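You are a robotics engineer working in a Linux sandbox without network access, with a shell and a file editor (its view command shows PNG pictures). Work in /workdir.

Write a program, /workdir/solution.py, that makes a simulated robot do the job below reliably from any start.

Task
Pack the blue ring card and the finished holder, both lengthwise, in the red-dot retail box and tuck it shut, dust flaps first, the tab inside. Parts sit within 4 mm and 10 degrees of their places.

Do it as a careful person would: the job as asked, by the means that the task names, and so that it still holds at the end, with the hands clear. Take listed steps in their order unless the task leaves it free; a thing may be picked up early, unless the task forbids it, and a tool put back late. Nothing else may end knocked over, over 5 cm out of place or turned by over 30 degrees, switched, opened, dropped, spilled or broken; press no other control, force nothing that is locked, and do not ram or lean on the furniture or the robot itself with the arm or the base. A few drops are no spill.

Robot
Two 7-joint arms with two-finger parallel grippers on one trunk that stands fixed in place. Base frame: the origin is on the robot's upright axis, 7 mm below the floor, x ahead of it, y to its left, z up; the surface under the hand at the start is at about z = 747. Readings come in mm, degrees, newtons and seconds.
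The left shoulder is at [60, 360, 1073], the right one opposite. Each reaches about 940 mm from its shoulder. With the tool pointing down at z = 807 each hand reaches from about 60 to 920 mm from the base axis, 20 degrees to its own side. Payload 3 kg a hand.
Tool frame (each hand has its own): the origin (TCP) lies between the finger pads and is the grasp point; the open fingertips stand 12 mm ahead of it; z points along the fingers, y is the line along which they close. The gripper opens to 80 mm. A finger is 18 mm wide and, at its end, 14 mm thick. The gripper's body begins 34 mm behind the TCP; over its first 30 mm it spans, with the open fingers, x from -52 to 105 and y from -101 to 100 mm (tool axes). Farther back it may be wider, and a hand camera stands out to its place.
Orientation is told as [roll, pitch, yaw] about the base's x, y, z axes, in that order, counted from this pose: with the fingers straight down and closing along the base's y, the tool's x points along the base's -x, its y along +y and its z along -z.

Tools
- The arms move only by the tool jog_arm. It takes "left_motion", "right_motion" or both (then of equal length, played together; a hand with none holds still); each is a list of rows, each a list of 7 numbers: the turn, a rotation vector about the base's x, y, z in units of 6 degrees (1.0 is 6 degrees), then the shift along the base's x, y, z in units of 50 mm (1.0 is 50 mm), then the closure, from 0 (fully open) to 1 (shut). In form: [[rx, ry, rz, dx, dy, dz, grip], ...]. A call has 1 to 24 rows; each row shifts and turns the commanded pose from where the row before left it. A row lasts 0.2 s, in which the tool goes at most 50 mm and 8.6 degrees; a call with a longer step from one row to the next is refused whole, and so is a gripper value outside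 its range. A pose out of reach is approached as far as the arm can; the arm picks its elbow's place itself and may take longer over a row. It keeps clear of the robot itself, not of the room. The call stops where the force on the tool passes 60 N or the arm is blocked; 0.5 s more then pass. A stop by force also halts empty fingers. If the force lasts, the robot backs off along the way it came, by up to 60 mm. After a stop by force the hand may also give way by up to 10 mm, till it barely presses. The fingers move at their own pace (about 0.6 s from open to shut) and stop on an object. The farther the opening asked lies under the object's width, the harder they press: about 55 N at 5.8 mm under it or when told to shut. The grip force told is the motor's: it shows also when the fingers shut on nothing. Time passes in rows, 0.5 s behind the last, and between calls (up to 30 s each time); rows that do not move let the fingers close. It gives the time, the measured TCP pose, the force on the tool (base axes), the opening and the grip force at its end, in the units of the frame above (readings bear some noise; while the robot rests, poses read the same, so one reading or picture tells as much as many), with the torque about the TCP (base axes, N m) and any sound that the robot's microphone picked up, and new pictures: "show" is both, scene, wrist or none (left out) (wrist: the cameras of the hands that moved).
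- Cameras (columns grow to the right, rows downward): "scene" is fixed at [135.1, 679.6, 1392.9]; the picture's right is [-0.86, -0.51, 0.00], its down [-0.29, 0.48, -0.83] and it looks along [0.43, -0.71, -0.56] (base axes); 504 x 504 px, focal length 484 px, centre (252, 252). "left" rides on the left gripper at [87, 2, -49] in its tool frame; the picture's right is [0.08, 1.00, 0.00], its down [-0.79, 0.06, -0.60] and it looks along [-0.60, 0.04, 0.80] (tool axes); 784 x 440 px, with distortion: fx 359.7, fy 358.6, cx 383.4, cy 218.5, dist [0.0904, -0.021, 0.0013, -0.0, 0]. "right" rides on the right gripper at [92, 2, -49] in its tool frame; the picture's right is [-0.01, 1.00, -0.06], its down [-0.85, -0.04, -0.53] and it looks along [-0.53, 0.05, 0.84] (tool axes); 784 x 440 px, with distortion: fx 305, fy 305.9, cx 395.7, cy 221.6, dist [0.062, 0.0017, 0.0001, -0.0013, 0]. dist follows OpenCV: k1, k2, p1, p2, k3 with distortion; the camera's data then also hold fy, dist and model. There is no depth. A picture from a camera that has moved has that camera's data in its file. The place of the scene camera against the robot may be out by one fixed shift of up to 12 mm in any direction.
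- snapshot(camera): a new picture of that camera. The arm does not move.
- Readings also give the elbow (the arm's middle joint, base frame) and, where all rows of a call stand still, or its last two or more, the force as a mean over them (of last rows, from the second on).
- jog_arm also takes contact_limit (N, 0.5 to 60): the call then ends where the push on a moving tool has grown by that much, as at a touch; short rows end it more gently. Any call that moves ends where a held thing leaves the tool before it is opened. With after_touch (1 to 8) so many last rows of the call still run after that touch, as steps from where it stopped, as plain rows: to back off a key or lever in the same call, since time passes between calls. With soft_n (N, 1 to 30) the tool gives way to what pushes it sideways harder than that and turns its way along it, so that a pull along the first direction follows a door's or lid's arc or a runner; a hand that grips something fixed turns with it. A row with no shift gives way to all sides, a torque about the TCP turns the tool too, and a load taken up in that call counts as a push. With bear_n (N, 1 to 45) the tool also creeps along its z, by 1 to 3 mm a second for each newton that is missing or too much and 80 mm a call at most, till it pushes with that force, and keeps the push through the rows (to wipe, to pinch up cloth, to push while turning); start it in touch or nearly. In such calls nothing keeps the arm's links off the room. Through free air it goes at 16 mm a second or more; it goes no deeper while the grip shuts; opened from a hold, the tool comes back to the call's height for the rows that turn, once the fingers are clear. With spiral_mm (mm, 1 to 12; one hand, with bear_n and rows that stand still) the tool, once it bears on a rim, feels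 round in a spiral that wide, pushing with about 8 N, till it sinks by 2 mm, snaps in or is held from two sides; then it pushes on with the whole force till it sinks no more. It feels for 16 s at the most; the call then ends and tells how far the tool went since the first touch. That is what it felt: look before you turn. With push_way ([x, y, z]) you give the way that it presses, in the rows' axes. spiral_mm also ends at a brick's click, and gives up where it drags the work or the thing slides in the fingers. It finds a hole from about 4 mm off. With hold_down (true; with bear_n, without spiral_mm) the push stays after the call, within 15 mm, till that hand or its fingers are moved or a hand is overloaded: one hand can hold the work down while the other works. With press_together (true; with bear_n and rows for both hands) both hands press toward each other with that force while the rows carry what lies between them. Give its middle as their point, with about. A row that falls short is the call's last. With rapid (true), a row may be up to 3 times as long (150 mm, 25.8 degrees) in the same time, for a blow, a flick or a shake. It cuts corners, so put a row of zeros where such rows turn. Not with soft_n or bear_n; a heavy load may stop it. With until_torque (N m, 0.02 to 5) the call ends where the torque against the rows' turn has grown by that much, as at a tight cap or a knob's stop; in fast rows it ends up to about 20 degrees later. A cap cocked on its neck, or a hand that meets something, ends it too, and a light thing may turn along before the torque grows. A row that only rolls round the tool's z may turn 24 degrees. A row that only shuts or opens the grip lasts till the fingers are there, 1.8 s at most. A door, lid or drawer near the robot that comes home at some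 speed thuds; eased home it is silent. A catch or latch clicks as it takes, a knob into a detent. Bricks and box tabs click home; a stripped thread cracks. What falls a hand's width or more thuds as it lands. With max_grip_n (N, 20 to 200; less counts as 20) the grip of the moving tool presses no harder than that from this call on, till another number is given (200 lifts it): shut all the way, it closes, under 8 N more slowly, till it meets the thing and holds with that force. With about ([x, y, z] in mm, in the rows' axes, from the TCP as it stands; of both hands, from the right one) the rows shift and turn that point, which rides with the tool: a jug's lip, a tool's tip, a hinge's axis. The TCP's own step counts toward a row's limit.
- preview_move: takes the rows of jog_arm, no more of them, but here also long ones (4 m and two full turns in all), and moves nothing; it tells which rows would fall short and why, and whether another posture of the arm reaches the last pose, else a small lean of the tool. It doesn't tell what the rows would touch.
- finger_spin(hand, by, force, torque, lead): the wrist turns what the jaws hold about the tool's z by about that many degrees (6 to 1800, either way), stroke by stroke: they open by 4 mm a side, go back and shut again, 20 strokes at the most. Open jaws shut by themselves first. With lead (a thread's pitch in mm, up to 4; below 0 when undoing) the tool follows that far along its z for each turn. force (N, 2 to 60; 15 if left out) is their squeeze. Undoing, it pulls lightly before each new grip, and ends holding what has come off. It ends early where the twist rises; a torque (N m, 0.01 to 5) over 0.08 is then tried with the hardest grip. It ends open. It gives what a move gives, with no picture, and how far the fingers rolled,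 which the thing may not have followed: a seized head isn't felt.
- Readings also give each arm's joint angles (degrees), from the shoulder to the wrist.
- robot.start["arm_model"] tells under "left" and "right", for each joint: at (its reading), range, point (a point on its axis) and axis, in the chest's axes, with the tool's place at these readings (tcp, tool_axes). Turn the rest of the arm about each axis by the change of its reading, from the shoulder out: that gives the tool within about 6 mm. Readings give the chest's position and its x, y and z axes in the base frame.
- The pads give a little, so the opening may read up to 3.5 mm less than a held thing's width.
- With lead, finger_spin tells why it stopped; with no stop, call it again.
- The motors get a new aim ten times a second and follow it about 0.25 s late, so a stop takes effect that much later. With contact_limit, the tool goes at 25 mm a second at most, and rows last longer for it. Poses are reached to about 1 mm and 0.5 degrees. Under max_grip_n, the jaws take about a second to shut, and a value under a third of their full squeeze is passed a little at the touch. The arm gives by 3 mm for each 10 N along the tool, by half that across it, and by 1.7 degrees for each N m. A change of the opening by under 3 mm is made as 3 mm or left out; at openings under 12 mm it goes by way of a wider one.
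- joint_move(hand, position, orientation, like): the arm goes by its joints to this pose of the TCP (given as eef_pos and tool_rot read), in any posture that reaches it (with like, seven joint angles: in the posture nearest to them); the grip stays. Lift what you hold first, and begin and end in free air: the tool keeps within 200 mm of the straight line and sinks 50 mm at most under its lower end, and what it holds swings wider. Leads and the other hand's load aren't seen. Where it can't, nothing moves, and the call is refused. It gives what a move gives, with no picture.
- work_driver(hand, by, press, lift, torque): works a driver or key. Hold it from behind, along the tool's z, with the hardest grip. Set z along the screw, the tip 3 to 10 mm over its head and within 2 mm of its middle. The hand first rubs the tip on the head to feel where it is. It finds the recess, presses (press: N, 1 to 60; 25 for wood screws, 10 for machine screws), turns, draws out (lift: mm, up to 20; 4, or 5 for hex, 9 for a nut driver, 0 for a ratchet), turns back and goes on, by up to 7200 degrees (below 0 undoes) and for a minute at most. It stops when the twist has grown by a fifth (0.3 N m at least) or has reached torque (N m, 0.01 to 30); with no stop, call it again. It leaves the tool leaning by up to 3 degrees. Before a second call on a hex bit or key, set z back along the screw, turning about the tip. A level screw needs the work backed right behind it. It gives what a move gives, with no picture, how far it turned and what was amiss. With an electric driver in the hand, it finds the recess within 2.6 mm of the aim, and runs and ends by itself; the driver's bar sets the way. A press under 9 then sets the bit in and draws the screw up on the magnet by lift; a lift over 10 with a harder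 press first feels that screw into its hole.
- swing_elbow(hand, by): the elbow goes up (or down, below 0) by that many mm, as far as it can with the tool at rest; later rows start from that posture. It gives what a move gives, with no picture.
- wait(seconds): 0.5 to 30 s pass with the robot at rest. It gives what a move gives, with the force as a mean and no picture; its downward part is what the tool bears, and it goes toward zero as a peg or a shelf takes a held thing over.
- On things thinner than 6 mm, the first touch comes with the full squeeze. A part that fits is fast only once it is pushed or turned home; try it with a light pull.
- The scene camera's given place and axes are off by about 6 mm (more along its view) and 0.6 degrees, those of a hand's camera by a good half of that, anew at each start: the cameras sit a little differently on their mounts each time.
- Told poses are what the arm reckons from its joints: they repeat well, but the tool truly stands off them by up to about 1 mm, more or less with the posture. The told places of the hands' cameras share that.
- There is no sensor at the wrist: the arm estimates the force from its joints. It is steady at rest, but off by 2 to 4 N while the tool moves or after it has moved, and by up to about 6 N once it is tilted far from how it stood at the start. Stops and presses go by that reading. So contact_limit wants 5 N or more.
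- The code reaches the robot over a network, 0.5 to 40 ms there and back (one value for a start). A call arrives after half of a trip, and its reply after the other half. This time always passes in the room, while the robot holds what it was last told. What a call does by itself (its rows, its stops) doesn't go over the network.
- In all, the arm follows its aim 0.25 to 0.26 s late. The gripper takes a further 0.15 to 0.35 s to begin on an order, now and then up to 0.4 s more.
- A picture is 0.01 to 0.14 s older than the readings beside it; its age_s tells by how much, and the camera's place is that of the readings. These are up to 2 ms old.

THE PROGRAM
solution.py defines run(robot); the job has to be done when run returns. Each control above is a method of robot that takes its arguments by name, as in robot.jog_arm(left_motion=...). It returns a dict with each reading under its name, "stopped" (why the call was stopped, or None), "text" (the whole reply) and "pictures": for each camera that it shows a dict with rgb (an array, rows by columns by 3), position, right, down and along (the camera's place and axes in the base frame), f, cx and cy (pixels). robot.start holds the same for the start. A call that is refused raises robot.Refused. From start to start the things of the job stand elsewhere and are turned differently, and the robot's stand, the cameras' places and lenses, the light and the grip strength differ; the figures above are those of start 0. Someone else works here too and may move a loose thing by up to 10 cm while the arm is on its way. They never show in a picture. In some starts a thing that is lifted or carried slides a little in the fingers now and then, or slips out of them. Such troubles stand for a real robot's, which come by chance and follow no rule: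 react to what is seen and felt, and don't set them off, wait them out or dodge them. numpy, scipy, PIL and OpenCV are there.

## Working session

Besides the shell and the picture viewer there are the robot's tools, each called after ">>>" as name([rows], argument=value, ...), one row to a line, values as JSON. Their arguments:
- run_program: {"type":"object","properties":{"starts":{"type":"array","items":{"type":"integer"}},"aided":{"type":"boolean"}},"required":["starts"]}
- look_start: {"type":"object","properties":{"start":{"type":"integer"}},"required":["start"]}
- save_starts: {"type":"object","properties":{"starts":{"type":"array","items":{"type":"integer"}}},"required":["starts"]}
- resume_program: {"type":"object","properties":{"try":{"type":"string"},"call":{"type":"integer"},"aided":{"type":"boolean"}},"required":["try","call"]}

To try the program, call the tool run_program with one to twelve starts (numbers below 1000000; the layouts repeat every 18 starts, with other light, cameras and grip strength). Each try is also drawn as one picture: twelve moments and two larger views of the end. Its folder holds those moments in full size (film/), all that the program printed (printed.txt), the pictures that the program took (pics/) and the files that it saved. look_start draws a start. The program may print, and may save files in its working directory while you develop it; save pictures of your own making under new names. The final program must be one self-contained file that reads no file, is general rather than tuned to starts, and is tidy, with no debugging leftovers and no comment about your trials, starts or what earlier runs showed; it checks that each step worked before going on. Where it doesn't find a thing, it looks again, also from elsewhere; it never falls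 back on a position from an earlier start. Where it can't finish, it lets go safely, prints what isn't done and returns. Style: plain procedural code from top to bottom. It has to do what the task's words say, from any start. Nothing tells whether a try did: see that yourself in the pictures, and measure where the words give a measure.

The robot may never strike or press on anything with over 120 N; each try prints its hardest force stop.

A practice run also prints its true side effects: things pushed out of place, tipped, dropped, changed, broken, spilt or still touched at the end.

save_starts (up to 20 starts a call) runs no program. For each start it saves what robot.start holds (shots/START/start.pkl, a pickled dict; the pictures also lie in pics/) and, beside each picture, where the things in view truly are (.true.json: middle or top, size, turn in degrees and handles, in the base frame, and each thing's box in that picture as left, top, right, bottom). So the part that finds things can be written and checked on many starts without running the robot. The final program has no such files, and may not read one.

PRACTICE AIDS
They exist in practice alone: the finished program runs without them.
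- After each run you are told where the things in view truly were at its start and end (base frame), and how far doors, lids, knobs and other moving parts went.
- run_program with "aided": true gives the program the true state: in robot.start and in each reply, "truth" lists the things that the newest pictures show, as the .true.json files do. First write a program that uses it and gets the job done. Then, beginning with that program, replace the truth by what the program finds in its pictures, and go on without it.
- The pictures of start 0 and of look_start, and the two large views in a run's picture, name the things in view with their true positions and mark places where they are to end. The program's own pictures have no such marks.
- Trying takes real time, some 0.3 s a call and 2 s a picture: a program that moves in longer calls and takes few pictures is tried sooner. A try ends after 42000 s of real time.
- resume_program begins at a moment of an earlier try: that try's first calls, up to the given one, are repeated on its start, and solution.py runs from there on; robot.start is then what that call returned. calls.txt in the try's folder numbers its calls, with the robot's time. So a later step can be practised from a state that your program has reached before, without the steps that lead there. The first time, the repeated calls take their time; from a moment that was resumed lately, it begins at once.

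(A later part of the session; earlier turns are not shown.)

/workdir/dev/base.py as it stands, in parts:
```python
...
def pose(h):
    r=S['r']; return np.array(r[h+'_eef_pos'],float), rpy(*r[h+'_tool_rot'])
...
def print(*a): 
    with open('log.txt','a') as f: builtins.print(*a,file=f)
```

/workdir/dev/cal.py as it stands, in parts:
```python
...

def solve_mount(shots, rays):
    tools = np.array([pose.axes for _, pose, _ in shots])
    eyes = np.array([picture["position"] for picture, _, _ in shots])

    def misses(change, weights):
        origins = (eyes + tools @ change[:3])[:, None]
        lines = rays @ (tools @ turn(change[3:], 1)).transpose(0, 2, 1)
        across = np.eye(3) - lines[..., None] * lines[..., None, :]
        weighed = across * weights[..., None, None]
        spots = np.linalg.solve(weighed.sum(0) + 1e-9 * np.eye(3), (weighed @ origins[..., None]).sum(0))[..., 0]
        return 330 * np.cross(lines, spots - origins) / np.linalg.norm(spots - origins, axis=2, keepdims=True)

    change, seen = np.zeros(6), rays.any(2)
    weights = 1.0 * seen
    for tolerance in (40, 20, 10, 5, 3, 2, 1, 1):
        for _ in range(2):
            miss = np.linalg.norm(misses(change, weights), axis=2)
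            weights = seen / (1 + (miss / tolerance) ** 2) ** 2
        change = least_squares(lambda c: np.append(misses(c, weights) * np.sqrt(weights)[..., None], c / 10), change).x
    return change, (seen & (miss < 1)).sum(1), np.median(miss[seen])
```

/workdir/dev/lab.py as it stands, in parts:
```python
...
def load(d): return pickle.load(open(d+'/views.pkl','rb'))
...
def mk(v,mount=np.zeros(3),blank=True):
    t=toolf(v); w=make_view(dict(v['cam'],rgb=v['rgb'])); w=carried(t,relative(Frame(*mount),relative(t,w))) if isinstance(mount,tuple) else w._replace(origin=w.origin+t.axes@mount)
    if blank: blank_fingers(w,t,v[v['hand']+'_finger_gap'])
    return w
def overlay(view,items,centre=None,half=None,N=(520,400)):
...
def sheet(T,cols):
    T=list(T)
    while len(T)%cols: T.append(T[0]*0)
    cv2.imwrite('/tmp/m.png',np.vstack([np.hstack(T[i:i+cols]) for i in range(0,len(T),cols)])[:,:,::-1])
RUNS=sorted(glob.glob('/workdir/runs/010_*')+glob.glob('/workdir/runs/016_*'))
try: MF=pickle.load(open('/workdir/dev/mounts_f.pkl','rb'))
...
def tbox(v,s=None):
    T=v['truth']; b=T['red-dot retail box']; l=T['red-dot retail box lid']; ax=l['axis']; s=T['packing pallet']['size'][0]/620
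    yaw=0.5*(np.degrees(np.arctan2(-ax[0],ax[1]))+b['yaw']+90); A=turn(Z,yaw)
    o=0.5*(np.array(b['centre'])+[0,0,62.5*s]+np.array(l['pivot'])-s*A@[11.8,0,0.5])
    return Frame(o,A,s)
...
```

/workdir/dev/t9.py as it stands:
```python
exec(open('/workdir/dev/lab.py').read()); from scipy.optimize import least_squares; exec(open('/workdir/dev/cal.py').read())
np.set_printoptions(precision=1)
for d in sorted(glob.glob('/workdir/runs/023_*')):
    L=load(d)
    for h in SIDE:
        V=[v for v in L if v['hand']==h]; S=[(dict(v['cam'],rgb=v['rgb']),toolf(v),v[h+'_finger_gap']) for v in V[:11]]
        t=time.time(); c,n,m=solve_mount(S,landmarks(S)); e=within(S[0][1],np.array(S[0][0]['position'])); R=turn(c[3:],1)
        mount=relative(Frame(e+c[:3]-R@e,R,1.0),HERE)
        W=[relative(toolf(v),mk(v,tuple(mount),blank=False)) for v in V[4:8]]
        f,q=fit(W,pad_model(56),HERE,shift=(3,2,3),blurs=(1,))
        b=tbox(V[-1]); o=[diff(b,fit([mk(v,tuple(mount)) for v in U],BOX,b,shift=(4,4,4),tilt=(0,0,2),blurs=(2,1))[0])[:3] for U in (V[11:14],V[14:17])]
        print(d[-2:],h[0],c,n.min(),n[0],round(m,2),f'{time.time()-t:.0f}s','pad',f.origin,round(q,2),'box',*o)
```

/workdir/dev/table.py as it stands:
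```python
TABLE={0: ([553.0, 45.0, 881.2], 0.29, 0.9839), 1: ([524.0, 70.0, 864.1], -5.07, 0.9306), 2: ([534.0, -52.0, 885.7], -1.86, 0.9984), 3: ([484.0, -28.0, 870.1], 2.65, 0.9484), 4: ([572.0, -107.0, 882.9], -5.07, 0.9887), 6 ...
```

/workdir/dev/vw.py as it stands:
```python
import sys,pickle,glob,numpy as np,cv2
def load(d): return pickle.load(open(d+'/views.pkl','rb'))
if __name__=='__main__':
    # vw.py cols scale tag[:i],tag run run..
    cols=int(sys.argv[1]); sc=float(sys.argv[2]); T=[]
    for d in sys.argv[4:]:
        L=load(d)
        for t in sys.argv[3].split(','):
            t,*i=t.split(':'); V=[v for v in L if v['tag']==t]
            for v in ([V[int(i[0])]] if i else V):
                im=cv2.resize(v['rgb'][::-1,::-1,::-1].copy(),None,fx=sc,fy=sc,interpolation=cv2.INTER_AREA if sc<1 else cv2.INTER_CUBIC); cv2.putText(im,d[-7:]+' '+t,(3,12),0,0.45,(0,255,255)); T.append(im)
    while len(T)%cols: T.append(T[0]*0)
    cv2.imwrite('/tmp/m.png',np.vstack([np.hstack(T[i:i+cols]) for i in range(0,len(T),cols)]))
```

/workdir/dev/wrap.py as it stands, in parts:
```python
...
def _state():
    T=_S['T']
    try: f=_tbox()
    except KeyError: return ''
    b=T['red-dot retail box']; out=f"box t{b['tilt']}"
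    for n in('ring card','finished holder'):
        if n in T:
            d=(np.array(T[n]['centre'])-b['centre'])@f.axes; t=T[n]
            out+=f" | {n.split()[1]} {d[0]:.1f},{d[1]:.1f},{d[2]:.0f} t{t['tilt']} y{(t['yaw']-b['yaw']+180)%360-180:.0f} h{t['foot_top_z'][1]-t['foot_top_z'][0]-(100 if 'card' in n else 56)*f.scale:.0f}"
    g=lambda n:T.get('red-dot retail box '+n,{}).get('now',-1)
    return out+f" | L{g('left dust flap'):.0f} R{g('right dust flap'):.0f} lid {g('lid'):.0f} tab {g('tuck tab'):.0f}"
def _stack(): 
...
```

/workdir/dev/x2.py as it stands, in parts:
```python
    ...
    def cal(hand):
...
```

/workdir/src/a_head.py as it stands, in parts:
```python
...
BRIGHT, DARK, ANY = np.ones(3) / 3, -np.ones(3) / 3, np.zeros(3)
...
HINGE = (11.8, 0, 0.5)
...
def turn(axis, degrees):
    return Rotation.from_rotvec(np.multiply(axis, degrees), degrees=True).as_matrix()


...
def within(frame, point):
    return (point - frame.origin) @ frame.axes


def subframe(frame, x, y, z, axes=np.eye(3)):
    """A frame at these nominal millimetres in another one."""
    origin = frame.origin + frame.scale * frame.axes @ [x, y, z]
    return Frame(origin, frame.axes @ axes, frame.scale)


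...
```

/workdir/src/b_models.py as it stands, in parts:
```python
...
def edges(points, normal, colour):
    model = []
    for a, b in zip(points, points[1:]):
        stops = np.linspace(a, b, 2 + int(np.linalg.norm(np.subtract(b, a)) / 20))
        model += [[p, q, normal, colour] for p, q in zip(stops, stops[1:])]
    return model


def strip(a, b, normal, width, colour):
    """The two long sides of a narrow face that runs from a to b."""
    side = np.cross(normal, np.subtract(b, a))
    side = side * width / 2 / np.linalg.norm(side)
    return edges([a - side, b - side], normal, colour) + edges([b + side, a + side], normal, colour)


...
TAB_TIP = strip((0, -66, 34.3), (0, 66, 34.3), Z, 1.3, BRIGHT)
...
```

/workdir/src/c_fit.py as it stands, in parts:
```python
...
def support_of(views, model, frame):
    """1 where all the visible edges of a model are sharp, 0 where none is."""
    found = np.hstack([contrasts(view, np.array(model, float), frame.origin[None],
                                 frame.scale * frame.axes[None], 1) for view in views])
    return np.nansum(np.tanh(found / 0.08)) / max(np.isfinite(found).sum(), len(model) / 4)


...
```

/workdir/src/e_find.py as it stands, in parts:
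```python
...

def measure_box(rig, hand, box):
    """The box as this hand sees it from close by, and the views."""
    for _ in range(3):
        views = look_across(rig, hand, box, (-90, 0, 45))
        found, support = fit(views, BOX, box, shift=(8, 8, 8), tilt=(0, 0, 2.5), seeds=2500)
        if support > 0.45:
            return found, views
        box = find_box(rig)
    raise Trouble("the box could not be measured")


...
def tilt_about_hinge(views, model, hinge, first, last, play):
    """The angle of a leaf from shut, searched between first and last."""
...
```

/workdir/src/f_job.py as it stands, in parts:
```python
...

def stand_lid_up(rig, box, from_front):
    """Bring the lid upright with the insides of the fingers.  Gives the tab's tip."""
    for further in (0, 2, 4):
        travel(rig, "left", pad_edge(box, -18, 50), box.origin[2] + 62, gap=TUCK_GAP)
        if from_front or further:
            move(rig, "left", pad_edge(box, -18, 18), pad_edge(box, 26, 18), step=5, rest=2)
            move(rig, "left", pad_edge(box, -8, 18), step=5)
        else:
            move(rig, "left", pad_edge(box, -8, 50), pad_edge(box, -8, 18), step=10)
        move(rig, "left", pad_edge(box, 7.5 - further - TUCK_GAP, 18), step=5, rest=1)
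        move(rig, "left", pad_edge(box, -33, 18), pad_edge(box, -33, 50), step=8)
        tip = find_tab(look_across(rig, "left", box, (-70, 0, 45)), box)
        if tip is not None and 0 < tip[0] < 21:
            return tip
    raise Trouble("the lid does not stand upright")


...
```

```bash
cd /workdir && python - <<'E'
s=open('dev/cal.py').read(); s=s[:s.index('def solve_mount')]+'''def solve_mount(shots, rays):
    tools = np.array([pose.axes for _, pose, _ in shots])
    eyes = np.array([picture["position"] for picture, _, _ in shots])

    def misses(change, weights):
        origins = (eyes + tools @ change[:3])[:, None]
        lines = rays @ (tools @ turn(change[3:], 1)).transpose(0, 2, 1)
        far, near = np.cross(lines, lines[0]), np.cross(lines, origins[0] - origins)
        nearness = -(weights * (far * near).sum(2)).sum(0) / ((weights * (near * near).sum(2)).sum(0) + 1e-9)
        return 330 * (far + near * np.clip(nearness, 1e-3, 1e-2)[:, None])

    change, seen = np.zeros(6), rays.any(2)
    weights = 1.0 * seen
    for tolerance in np.geomspace(40, 1, 20):
        miss = misses(change, weights)
        weights = seen / (1 + (miss ** 2).sum(2) / tolerance ** 2) ** 2
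        errors = np.array([(misses(change + nudge, weights) * np.sqrt(weights)[..., None]).ravel() for nudge in 0.01 * np.eye(7, 6)])
        change -= 0.01 * np.linalg.lstsq((errors[:6] - errors[6]).T, errors[6], rcond=None)[0]
    miss=np.linalg.norm(miss,axis=2)
    return change, (weights>0.25).sum(1), np.median(miss[1:][seen[1:]])
'''; open('dev/cal.py','w').write(s)
E
python dev/t9.py; python dev/vw.py 6 0.38 cal runs/023_start33
```

```text
31 l [-1.5 -4.6 -0.9 -0.3 -0.1  0.3] 45 361 0.47 1s pad [-0.9  0.1  0.1] 1.0 box [-0.4 -0.4 -0. ] [-0.4  0.7 -0.6]
31 r [-1.6 -2.3  6.7  0.2 -0.2 -0.2] 48 294 0.5 1s pad [-2.2  1.5  1.8] 1.0 box [-0.4  0.2 -0.4] [-0.5  0.4 -0.2]
33 l [ 3.1  1.9 -3.6 -0.2  0.2  0.1] 23 339 0.38 1s pad [-0.8  0.1  0.3] 1.0 box [ 0.7 -0.4 -0.1] [ 0.3  0.2 -0.3]
33 r [-0.7 -1.   5.9 -0.4 -0.2  0.2] 5 133 0.51 1s pad [-0.5  0.2  0.3] 0.98 box [-0.4  0.9  0.1] [-0.2  0.8  0.3]
35 l [-3.6 -2.8  4.3  0.1 -0.1  0.3] 17 205 0.5 1s pad [-0.1  0.7  0.2] 0.98 box [ 0.9 -0.4 -0.4] [-0.4 -0.5  0.3]
35 r [-2.5 -2.   2.4  0.1 -0.1 -0.3] 33 310 0.38 1s pad [-0.8  0.2  0.7] 0.98 box [ 0.1  0.3 -0.9] [ 0.2 -0.1 -1.1]
36 l [ 0.9 -1.   3.4 -0.3  0.1  0.3] 36 292 0.36 1s pad [-0.5  0.2  0.3] 1.0 box [-0.3  0.1 -0. ] [-0.3  0.2  0. ]
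36 r [-3.2 -0.3  0.1 -0.1 -0.   0. ] 26 270 0.63 1s pad [-0.6  0.5 -0. ] 1.0 box [-0.   0.8  0.8] [0.2 0.7 0.7]
37 l [ 7.1  0.1 -5.4 -0.2 -0.  -0.2] 22 290 0.45 1s pad [-0.8 -0.2  0.2] 1.0 box [ 0.5 -0.5  0. ] [1.  0.4 0.1]
37 r [ 2.5 -2.5  0.3 -0.1 -0.   0.3] 18 228 0.55 1s pad [-0.3 -0.1  1. ] 1.0 box [ 0.6  1.2 -0.6] [ 0.   1.6 -0.1]
38 l [ 5.7 -0.2  1.1 -0.   0.1 -0.4] 64 462 0.39 1s pad [-0.5  0.2  0.7] 0.98 box [ 0.7 -0.  -0.1] [0.2 0.  0.2]
38 r [-3.   0.9 -2.1  0.1  0.3  0.4] 17 283 0.57 1s pad [-1.   0.2  0.5] 1.0 box [0.1 0.6 0.2] [ 0.4 -0.1  0.4]
```

View /tmp/m.png

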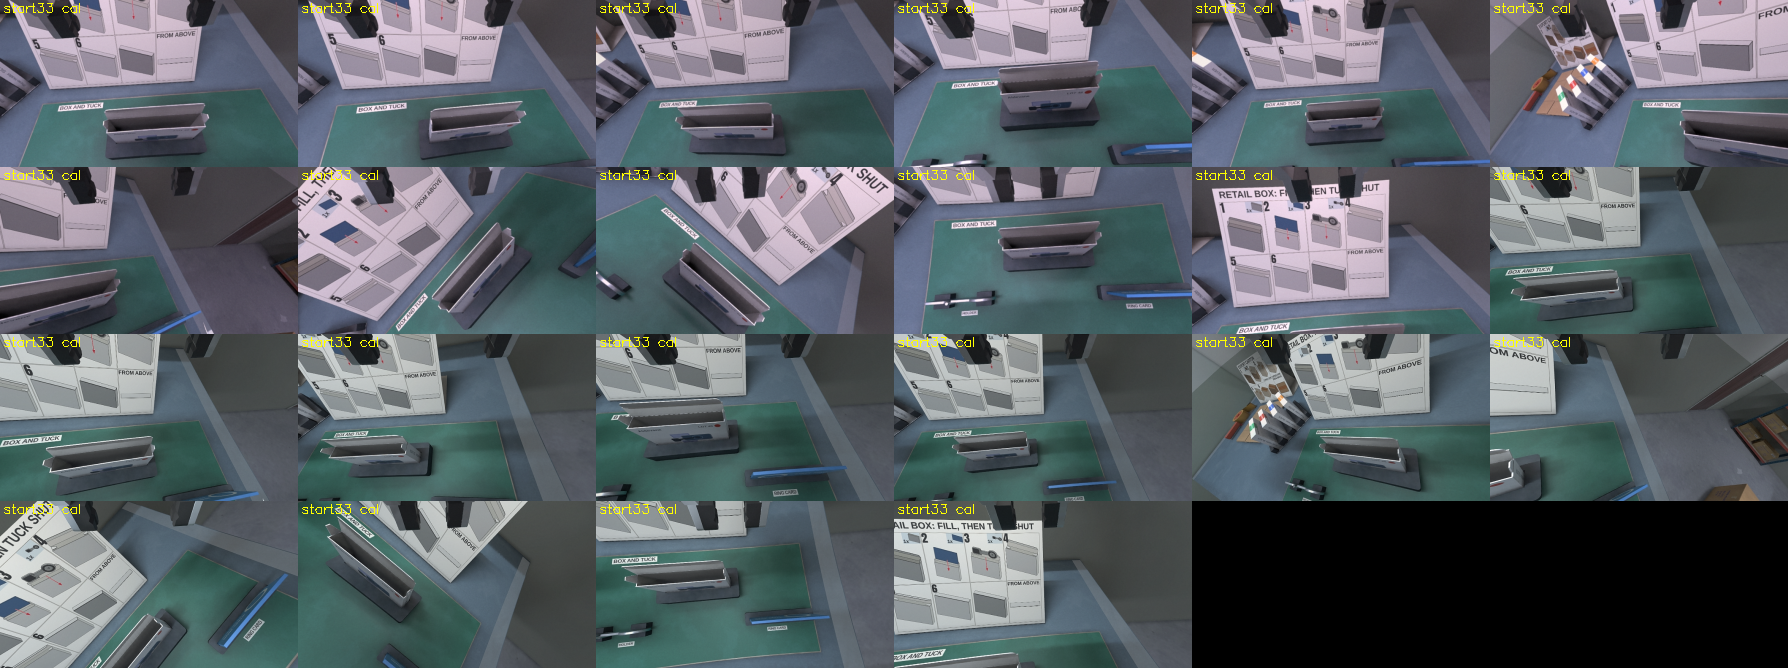

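```bash
cd /workdir && awk '$1>=182 && $1<=250' runs/022_start33/trace.txt | grep -v lid_angle | python -c "
import sys,re
for l in sys.stdin:
    m=re.findall(r'\[.*?\]',l); p=l.split('|'); print(l.split()[0],l.split()[2][:5],m[0],m[2],p[0][-4:],p[1][5:25],p[3],p[4].strip())
" | awk '{k=$0; sub(/^[0-9]+ /,"",k); if (substr(k,1,12)!=last) print; last=substr(k,1,12)}' | head -50
```

```text
Traceback (most recent call last):
  File "<string>", line 4, in <module>
    m=re.findall(r'\[.*?\]',l); p=l.split('|'); print(l.split()[0],l.split()[2][:5],m[0],m[2],p[0][-4:],p[1][5:25],p[3],p[4].strip())
                                                                                                                        ~^^^
IndexError: list index out of range
```

```bash
cd /workdir && cat > dev/tr.py <<'E'
import sys,re,pickle
exec(open('/workdir/dev/lab.py').read()); np.set_printoptions(precision=1)
d='/workdir/runs/'+sys.argv[1]; b=tbox(load(d)[-1]); last=None
for l in open(d+'/trace.txt'):
    n=int(l.split()[0])
    if not int(sys.argv[2])<=n<=int(sys.argv[3]): continue
    m=re.findall(r'\[(.*?)\]',l); p=within(b,np.array(m[0].split(),float)); st=l[l.index('box t'):].strip(); st=re.sub(r' y-?\d+ h-?\d+','',st)
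    if st!=last: print(n,l.split()[2][:8],p,'F',m[2],st[4:])
    last=st
E
python dev/tr.py 022_start33 182 250
```

```text
182 stand_li [11.8  0.3 62.1] F  3.3 -0.3 -0.5 t1 | card 7.0,-1.9,-9 t1 | holder -1.0,1.0,-31 t89 | L42 R42 lid 137 tab 13
184 stand_li [-18.2   0.8  30.5] F  2.4 -0.2 -0.9 t0 | card 7.0,-1.9,-9 t0 | holder -1.0,1.0,-31 t90 | L43 R42 lid 82 tab 19
185 stand_li [-3.3  0.6 62.8] F  0.9 -0.6 -0.1 t0 | card 7.0,-1.9,-9 t0 | holder -1.0,1.0,-31 t90 | L43 R42 lid 100 tab 19
186 stand_li [-68.2  12.3  75.2] F 2.6 0.6 0.  t0 | card 7.0,-1.9,-9 t0 | holder -1.0,1.0,-31 t91 | L43 R42 lid 101 tab 19
187 stand_li [-68.   12.3  75.1] F 2.6 0.3 0.4 t0 | card 7.0,-1.9,-9 t0 | holder -1.0,1.0,-31 t90 | L43 R42 lid 101 tab 19
190 stand_li [ 2.3 13.1 75.4] F  3.2 -0.6  0.3 t0 | card 7.0,-1.9,-9 t0 | holder -0.0,1.0,-31 t90 | L43 R42 lid 101 tab 19
192 stand_li [47.4 13.5 75. ] F 1.2 0.9 0.1 t0 | card 7.0,-1.9,-9 t0 | holder -1.0,1.0,-31 t90 | L43 R42 lid 101 tab 19
195 tuck_tab [47.3  0.9 63.1] F  2.3 -0.3 -0.4 t0 | card 7.0,-1.9,-9 t0 | holder -1.0,1.0,-31 t91 | L43 R42 lid 102 tab 19
196 tuck_tab [48.5  0.8 49.2] F  1.4  0.1 -1.1 t0 | card 7.0,-1.9,-9 t0 | holder -1.0,1.0,-31 t90 | L43 R42 lid 102 tab 19
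198 tuck_tab [28.7  0.2 24.4] F -2.6  0.9  1.4 t3 | card 7.0,-1.9,-10 t3 | holder -2.0,1.0,-32 t87 | L37 R37 lid 54 tab 110 thud
199 tuck_tab [25.1 -0.1 14.2] F -1.5 -0.9  1.8 t3 | card 7.0,-1.9,-10 t3 | holder -2.0,1.0,-32 t87 | L21 R21 lid 35 tab 115
200 tuck_tab [13.6  0.5 17.4] F 1.1 0.  0.  t1 | card 7.0,-1.9,-9 t1 | holder -1.0,1.0,-31 t89 | L9 R9 lid 16 tab 35 thud
201 tuck_tab [ 6.1 -0.1 59.2] F  0.4  1.1 -1.5 t1 | card 7.0,-1.9,-9 t1 | holder -1.0,1.0,-31 t89 | L42 R42 lid 66 tab 33
202 lid_angl [-69.1  11.7  77. ] F  1.6 -1.2  0.  t1 | card 7.0,-1.9,-9 t1 | holder -1.0,1.0,-31 t89 | L42 R42 lid 67 tab 32
205 lid_angl [35.1 12.7 76.8] F  0.6 -0.4  0.1 t1 | card 7.0,-1.9,-9 t1 | holder -2.0,1.0,-31 t89 | L42 R42 lid 67 tab 32
206 lid_angl [34.9 12.5 76.8] F  0.6 -0.7  0.  t1 | card 6.0,-1.9,-9 t1 | holder -2.0,1.0,-31 t89 | L42 R42 lid 67 tab 32
208 stand_li [10.   0.1 64.2] F  1.3  0.6 -1.4 t1 | card 7.0,-1.9,-9 t1 | holder -1.0,1.0,-31 t89 | L42 R42 lid 67 tab 32
209 stand_li [53.8 -0.  31.6] F -0.4 -0.7  0.5 t2 | card 7.0,-1.9,-10 t2 | holder -2.0,1.0,-32 t88 | L42 R42 lid 120 tab 26
210 stand_li [19.8  0.4 31.7] F  1.2  0.5 -0.1 t1 | card 7.0,-1.9,-9 t1 | holder -2.0,1.0,-31 t89 | L42 R42 lid 120 tab 26
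211 stand_li [-20.5   0.3  32.7] F -1.   0.3  3.3 t2 | card 7.0,-1.9,-9 t2 | holder -2.0,1.0,-31 t88 | L42 R42 lid 66 tab 26
212 stand_li [-4.5  0.4 64. ] F -0.2  1.8  1.1 t0 | card 0.0,-2.0,-9 t9 | holder -4.0,0.9,-31 t97 | L42 R42 lid 66 tab 26
213 stand_li [-69.7  12.4  77.3] F  1.1  0.4 -0.3 t0 | card 0.0,-2.0,-9 t9 | holder -4.0,0.9,-31 t97 | L42 R42 lid 67 tab 26
222 tuck_tab [39.6  1.2 64.5] F  0.1  0.5 -1.3 t0 | card 0.0,-2.0,-9 t9 | holder -4.0,0.9,-31 t97 | L43 R42 lid 67 tab 26
225 tuck_tab [30.4  0.1 20.6] F 0.8 0.3 0.2 t1 | card -1.0,-2.0,-9 t9 | holder -5.0,0.9,-31 t96 | L11 R11 lid 19 tab 31
226 tuck_tab [27.6  0.6 14.5] F 2.1 2.4 1.  t0 | card 0.0,-2.0,-9 t10 | holder -4.0,0.9,-31 t97 | L2 R2 lid 2 tab 27
227 tuck_tab [14.2  0.4 15.1] F 2.6 2.2 1.  t0 | card 0.0,-2.0,-9 t9 | holder -4.0,0.9,-31 t97 | L5 R5 lid 9 tab 26
228 tuck_tab [ 6.9  0.2 57.8] F  0.9 -0.2 -0.3 t0 | card 0.0,-2.0,-9 t10 | holder -4.0,0.9,-31 t97 | L39 R39 lid 66 tab 26
232 lid_angl [36.  12.5 75. ] F -0.5 -0.5  0.4 t0 | card 0.0,-2.0,-9 t9 | holder -4.0,0.9,-31 t97 | L39 R39 lid 67 tab 26
233 lid_angl [36.  12.5 75. ] F  0.1 -1.   0.3 t0 | card 0.0,-2.0,-9 t10 | holder -4.0,0.9,-31 t97 | L39 R39 lid 67 tab 26
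236 stand_li [54.9 -0.2 30.2] F 0.9 1.6 0.8 t1 | card 0.0,-2.0,-9 t8 | holder -4.0,0.9,-31 t96 | L39 R39 lid 130 tab 25
237 stand_li [21.1  0.3 30.6] F 3.  0.6 1.3 t0 | card 0.0,-2.0,-9 t9 | holder -4.0,0.9,-31 t97 | L39 R39 lid 130 tab 25
238 stand_li [-20.    0.3  30.5] F  0.9  0.1 -0.9 t0 | card 0.0,-2.0,-9 t10 | holder -4.0,0.9,-31 t97 | L39 R39 lid 77 tab 25
243 stand_li [ 1.4 13.1 75.2] F 2.7 1.  0.9 t0 | card 0.0,-2.0,-9 t9 | holder -4.0,0.9,-31 t97 | L39 R39 lid 77 tab 25
246 stand_li [46.2 12.5 74.9] F -1.1  0.8  1.3 t0 | card 0.0,-2.0,-9 t10 | holder -4.0,0.9,-31 t97 | L39 R39 lid 77 tab 25
250 stand_li [54.6  0.4 29.8] F  1.2  0.5 -0.4 t1 | card 0.0,-2.0,-9 t9 | holder -4.0,0.9,-31 t96 | L39 R39 lid 130 tab 25
```

```bash
cd /workdir && python dev/tr.py 022_start29 183 203; python dev/tr.py 022_start34 183 203;  python dev/tr.py 018_start28 167 174; ls runs/014_start7 runs/011_start7; cat dev/frames.py
```

```text
183 stand_li [ 9.   0.6 61.4] F  0.8  1.8 -0.4 t0 | card 6.0,-1.1,-9 t0 | holder -1.0,-2.0,-32 t91 | L42 R42 lid 136 tab 12
185 stand_li [-21.    0.3  29. ] F  2.3  1.9 -1.5 t0 | card 6.0,-1.1,-9 t0 | holder -1.0,-2.0,-32 t91 | L42 R42 lid 74 tab 14
186 stand_li [-6.2  0.6 61. ] F  1.   1.9 -1.8 t0 | card 6.0,-1.1,-9 t0 | holder -1.0,-2.0,-32 t91 | L42 R42 lid 90 tab 14
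199 tuck_tab [26.8  1.6 22. ] F -2.3  1.2  2.4 t2 | card 7.0,-1.0,-9 t2 | holder 0.0,-1.0,-31 t88 | L26 R26 lid 50 tab 120 thud
200 tuck_tab [22.4  1.5 13. ] F -1.6 -0.4  0.9 t2 | card 7.0,-1.0,-9 t2 | holder 0.0,-2.0,-31 t88 | L11 R11 lid 20 tab 106
201 tuck_tab [12.   1.3 16.3] F  1.6  1.4 -0.3 t0 | card 7.0,-1.0,-9 t0 | holder 0.0,-1.0,-32 t91 | L12 R12 lid 21 tab 102
183 stand_li [ 9.9 -0.4 61.6] F  2.  -0.9  0.2 t0 | card 6.9,-2.3,-9 t0 | holder 0.0,0.0,-32 t91 | L42 R42 lid 137 tab 12
185 stand_li [-20.6  -0.8  29.6] F 1.1 0.3 1.5 t0 | card 6.9,-2.3,-9 t0 | holder 0.0,0.0,-32 t91 | L42 R42 lid 76 tab 16
186 stand_li [-5.6 -0.7 61.8] F  0.6 -0.4  0.3 t0 | card 6.9,-2.3,-9 t0 | holder 0.0,0.0,-32 t91 | L42 R42 lid 92 tab 16
190 stand_li [-0.4 11.6 74. ] F  0.1 -0.2  0.6 t0 | card 6.9,-2.3,-9 t0 | holder 0.0,0.0,-32 t91 | L42 R42 lid 93 tab 16
199 tuck_tab [26.3  0.4 22.8] F -3.9 -0.6  4.3 t2 | card 5.9,-2.2,-9 t2 | holder -1.0,0.0,-32 t88 | L31 R31 lid 45 tab 117 thud
200 tuck_tab [22.5  0.1 12.9] F -3.8 -0.9  0.5 t2 | card 6.9,-2.3,-9 t2 | holder -1.0,-1.0,-32 t88 | L8 R8 lid 14 tab 103
201 tuck_tab [12.4  0.9 14.1] F  1.1 -0.6  1.2 t0 | card 6.9,-2.2,-9 t0 | holder 0.0,0.0,-32 t90 | L8 R8 lid 14 tab 100
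202 tuck_tab [ 5.2  0.9 56.9] F  0.  -0.5  0.4 t0 | card 6.9,-2.2,-9 t0 | holder 0.0,0.0,-32 t90 | L8 R8 lid 14 tab 99
203 lid_angl [-71.2  11.6  74.8] F  1.2 -0.2  0.9 t0 | card 6.9,-2.2,-9 t0 | holder 0.0,0.0,-32 t90 | L8 R8 lid 13 tab 99
167 tuck_tab [43.7  3.3 64. ] F 0.8 0.2 0.8 t0 | card -4.0,-0.8,-10 t4 | holder 6.9,-1.4,-33 t90 | L42 R42 lid 98 tab 32
170 tuck_tab [27.7  3.2 21.1] F -2.2 -0.8  2.4 t2 | card -1.0,-1.0,-9 t2 | holder 5.9,-1.3,-33 t88 | L16 R16 lid 50 tab 125 thud
171 tuck_tab [24.   3.2 12.6] F -4.  -1.9  4.8 t2 | card -1.0,-1.0,-9 t2 | holder 5.9,-1.3,-33 t88 | L13 R13 lid 23 tab 114
172 tuck_tab [13.4  4.4 12.9] F  1.7 -1.   0.  t0 | card -1.0,-1.0,-10 t0 | holder 6.9,-1.3,-33 t90 | L13 R13 lid 22 tab 104
174 lid_angl [-69.6  16.1  73.1] F  1.4 -1.   0.  t0 | card -0.0,-1.0,-10 t0 | holder 7.9,-1.4,-33 t90 | L13 R13 lid 22 tab 103
runs/011_start7:
calls.txt
film
film.png
pics
printed.txt
solution.py

runs/014_start7:
calls.txt
film
film.png
log.txt
pics
printed.txt
solution.py
import pickle,json,glob,numpy as np
out={}
for k in range(18):
    T={}
    for f in glob.glob(f'/workdir/shots/{k}/pics/*.true.json'):
        T.update({x['name']:x for x in json.load(open(f))['things']})
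    try:
        b=T['red-dot retail box']; ax=T['red-dot retail box lid']['axis']; p=T['packing pallet']
    except KeyError: print(k,'missing',list(T)); continue
    yaw=0.5*(np.degrees(np.arctan2(-ax[0],ax[1]))+b['yaw']+90); s=p['size'][0]/620
    out[k]=([b['centre'][0],b['centre'][1],round(0.5*(b['foot_top_z'][1]+b['centre'][2]+62.5*s),1)],round(float(yaw),2),round(s,4))
print(out)
open('/workdir/dev/table.py','w').write('TABLE='+repr(out)+'\n')
```

```bash
cd /workdir && grep "LID" runs/022_start33/log.txt | cut -c1-100; python - <<'E'
exec(open('/workdir/dev/lab.py').read())
T=[]
for d,k in (('018_start28',0),('022_start29',0),('022_start33',3)):
    V=[v for v in load('runs/'+d) if v['tag']=='stand_lid_up'][k:k+3]; W=[mk(v,v['mount']) for v in V]; b=tbox(V[1])
    leaf,a,q=tilt_about_hinge(W, TAB_TIP, subframe(b, *HINGE), 50, 120, (0, 0, 2.5)); print(a,q,[round(support_of([w],TAB_TIP,leaf),2) for w in W])
    T+=[overlay(w,[(TAB_TIP,leaf)],N=(420,330)) for w in W]
sheet(T,3)
E
```

```text
  207 tilt_about_hinge<lid_angle LID 0.42 [12.7  0.4  3.5] [  0.  -65.1   0.4] s-0.1 0.1s
  234 tilt_about_hinge<lid_angle LID 0.62 [15.9  0.4  2.8] [  0.  -50.    0.1] s-0.1 0.1s
  289 tilt_about_hinge<lid_angle LID 0.61 [14.9  0.4  2.7] [ -0.  -51.2   0.1] s-0.1 0.1s
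  330 tilt_about_hinge<lid_angle LID 0.44 [13.2  0.4  3.5] [  0.  -69.9   0.4] s-0.1 0.1s
  385 tilt_about_hinge<lid_angle LID 0.56 [15.9  0.4  2.8] [  0.  -75.7   0.1] s-0.1 0.1s
85.55209472078002 0.4106829807136837 [np.float64(1.0), np.float64(0.07), np.float64(0.33)]
84.88593414353213 0.5539212528106755 [np.float64(1.0), np.float64(0.27), np.float64(0.52)]
61.19825704081386 0.3441743589675429 [np.float64(0.46), np.float64(0.32), np.float64(0.27)]
```

View /tmp/m.png

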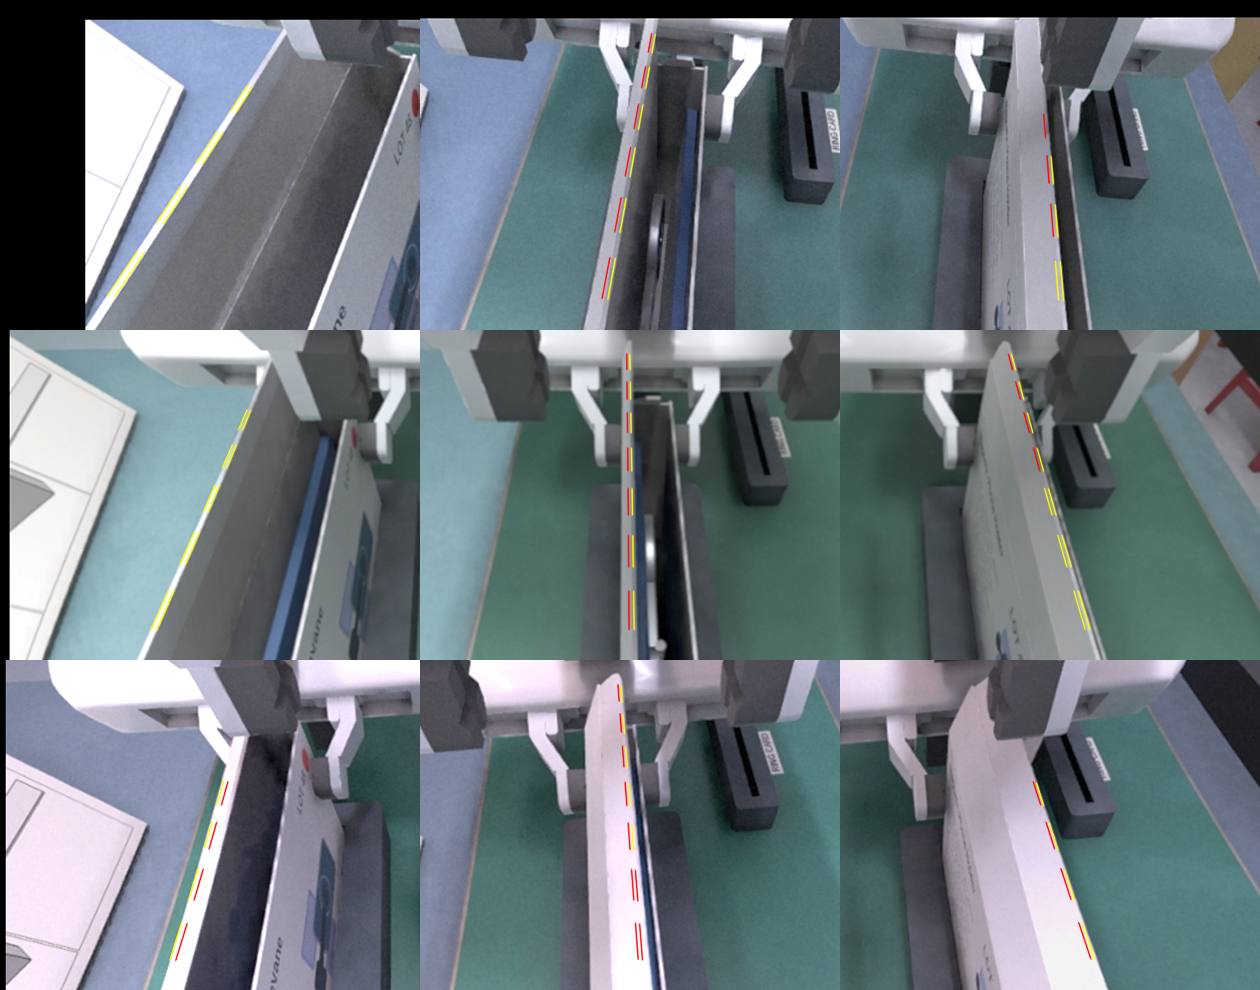

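```bash
cd /workdir && python - <<'E'
exec(open('/workdir/dev/lab.py').read()); np.set_printoptions(precision=1)
M=edges([(-0.6,66,34.3),(-0.6,-50,34.3)],Z,BRIGHT)
for d in ('018_start28','022_start29','022_start33','022_start34'):
    L=load('runs/'+d); A=[v for v in L if v['tag']=='stand_lid_up'][:15]+[v for v in L if v['tag']=='measure_box'][-3:]
    for k in range(0,len(A),3):
        V=A[k:k+3]; W=[mk(v,v['mount']) for v in V]; b=tbox(V[1]); T=V[1]['truth']; l,t=np.radians([T['red-dot retail box '+n]['now'] for n in('lid','tuck tab')])
        leaf,a,q=tilt_about_hinge(W, M, subframe(b, *HINGE), 40, 120, (0, 0, 2.5))
        print(d[-2:],np.degrees([l,t]),round(a),round(q,2),np.array([support_of([w],M,leaf) for w in W]),within(b,subframe(leaf,0,0,34.3).origin)[::2],b.scale*np.array([11.8-22.4*np.cos(l)-12.5*np.cos(l-t),.5+22.4*np.sin(l)+12.5*np.sin(l-t)]))
E
```

```text
28 [97.5 32.4] 85 1.0 [1. 1. 1.] [ 8.6 33.9] [ 9.2 33.2]
28 [136.3  12.1] 49 0.71 [ 1.  1. -0.] [-10.6  25.8] [34.1 25.6]
29 [89.6 14.2] 85 0.99 [1. 1. 1.] [ 7.8 33.3] [ 7.9 32.7]
29 [136.4  12.1] 53 0.71 [ 1.   1.  -0.1] [-7.9 25. ] [32.7 24.5]
33 [101.1  19.3] 95 0.97 [1.  0.9 1. ] [13.6 33.5] [13.4 32.5]
33 [67.  26.1] 57 1.0 [1. 1. 1.] [-6.3 28. ] [-6.  27.3]
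33 [76.9 25.3] 68 0.99 [1. 1. 1.] [-1.2 30.7] [-1.  29.9]
33 [72.2 25. ] 64 1.0 [1. 1. 1.] [-3.3 29.8] [-3.3 28.9]
33 [66.3 24.8] 58 0.97 [1.  0.9 1. ] [-6.  27.6] [-6.1 27.3]
33 [136.6  12.4] 52 0.81 [1.  1.  0.3] [-8.6 26.4] [32.7 24.5]
34 [92.7 15.9] 87 1.0 [1. 1. 1.] [ 9.1 33.8] [ 9.5 33.3]
34 [ 8.4 95.3] 50 0.41 [-0.   1.  -0.1] [-9.3 23. ] [-10.5  -8.3]
34 [ 4.6 92.1] 51 0.41 [-0.   1.  -0.1] [-9.1 23.2] [-10.5  -9.7]
34 [-0.  87.8] 74 0.53 [ 0.9 -0.   1. ] [ 2.4 30. ] [-10.5 -11.4]
34 [137.2  12.3] 52 0.66 [ 1.   1.  -0.3] [-8.6 25.9] [33.6 24.7]
```

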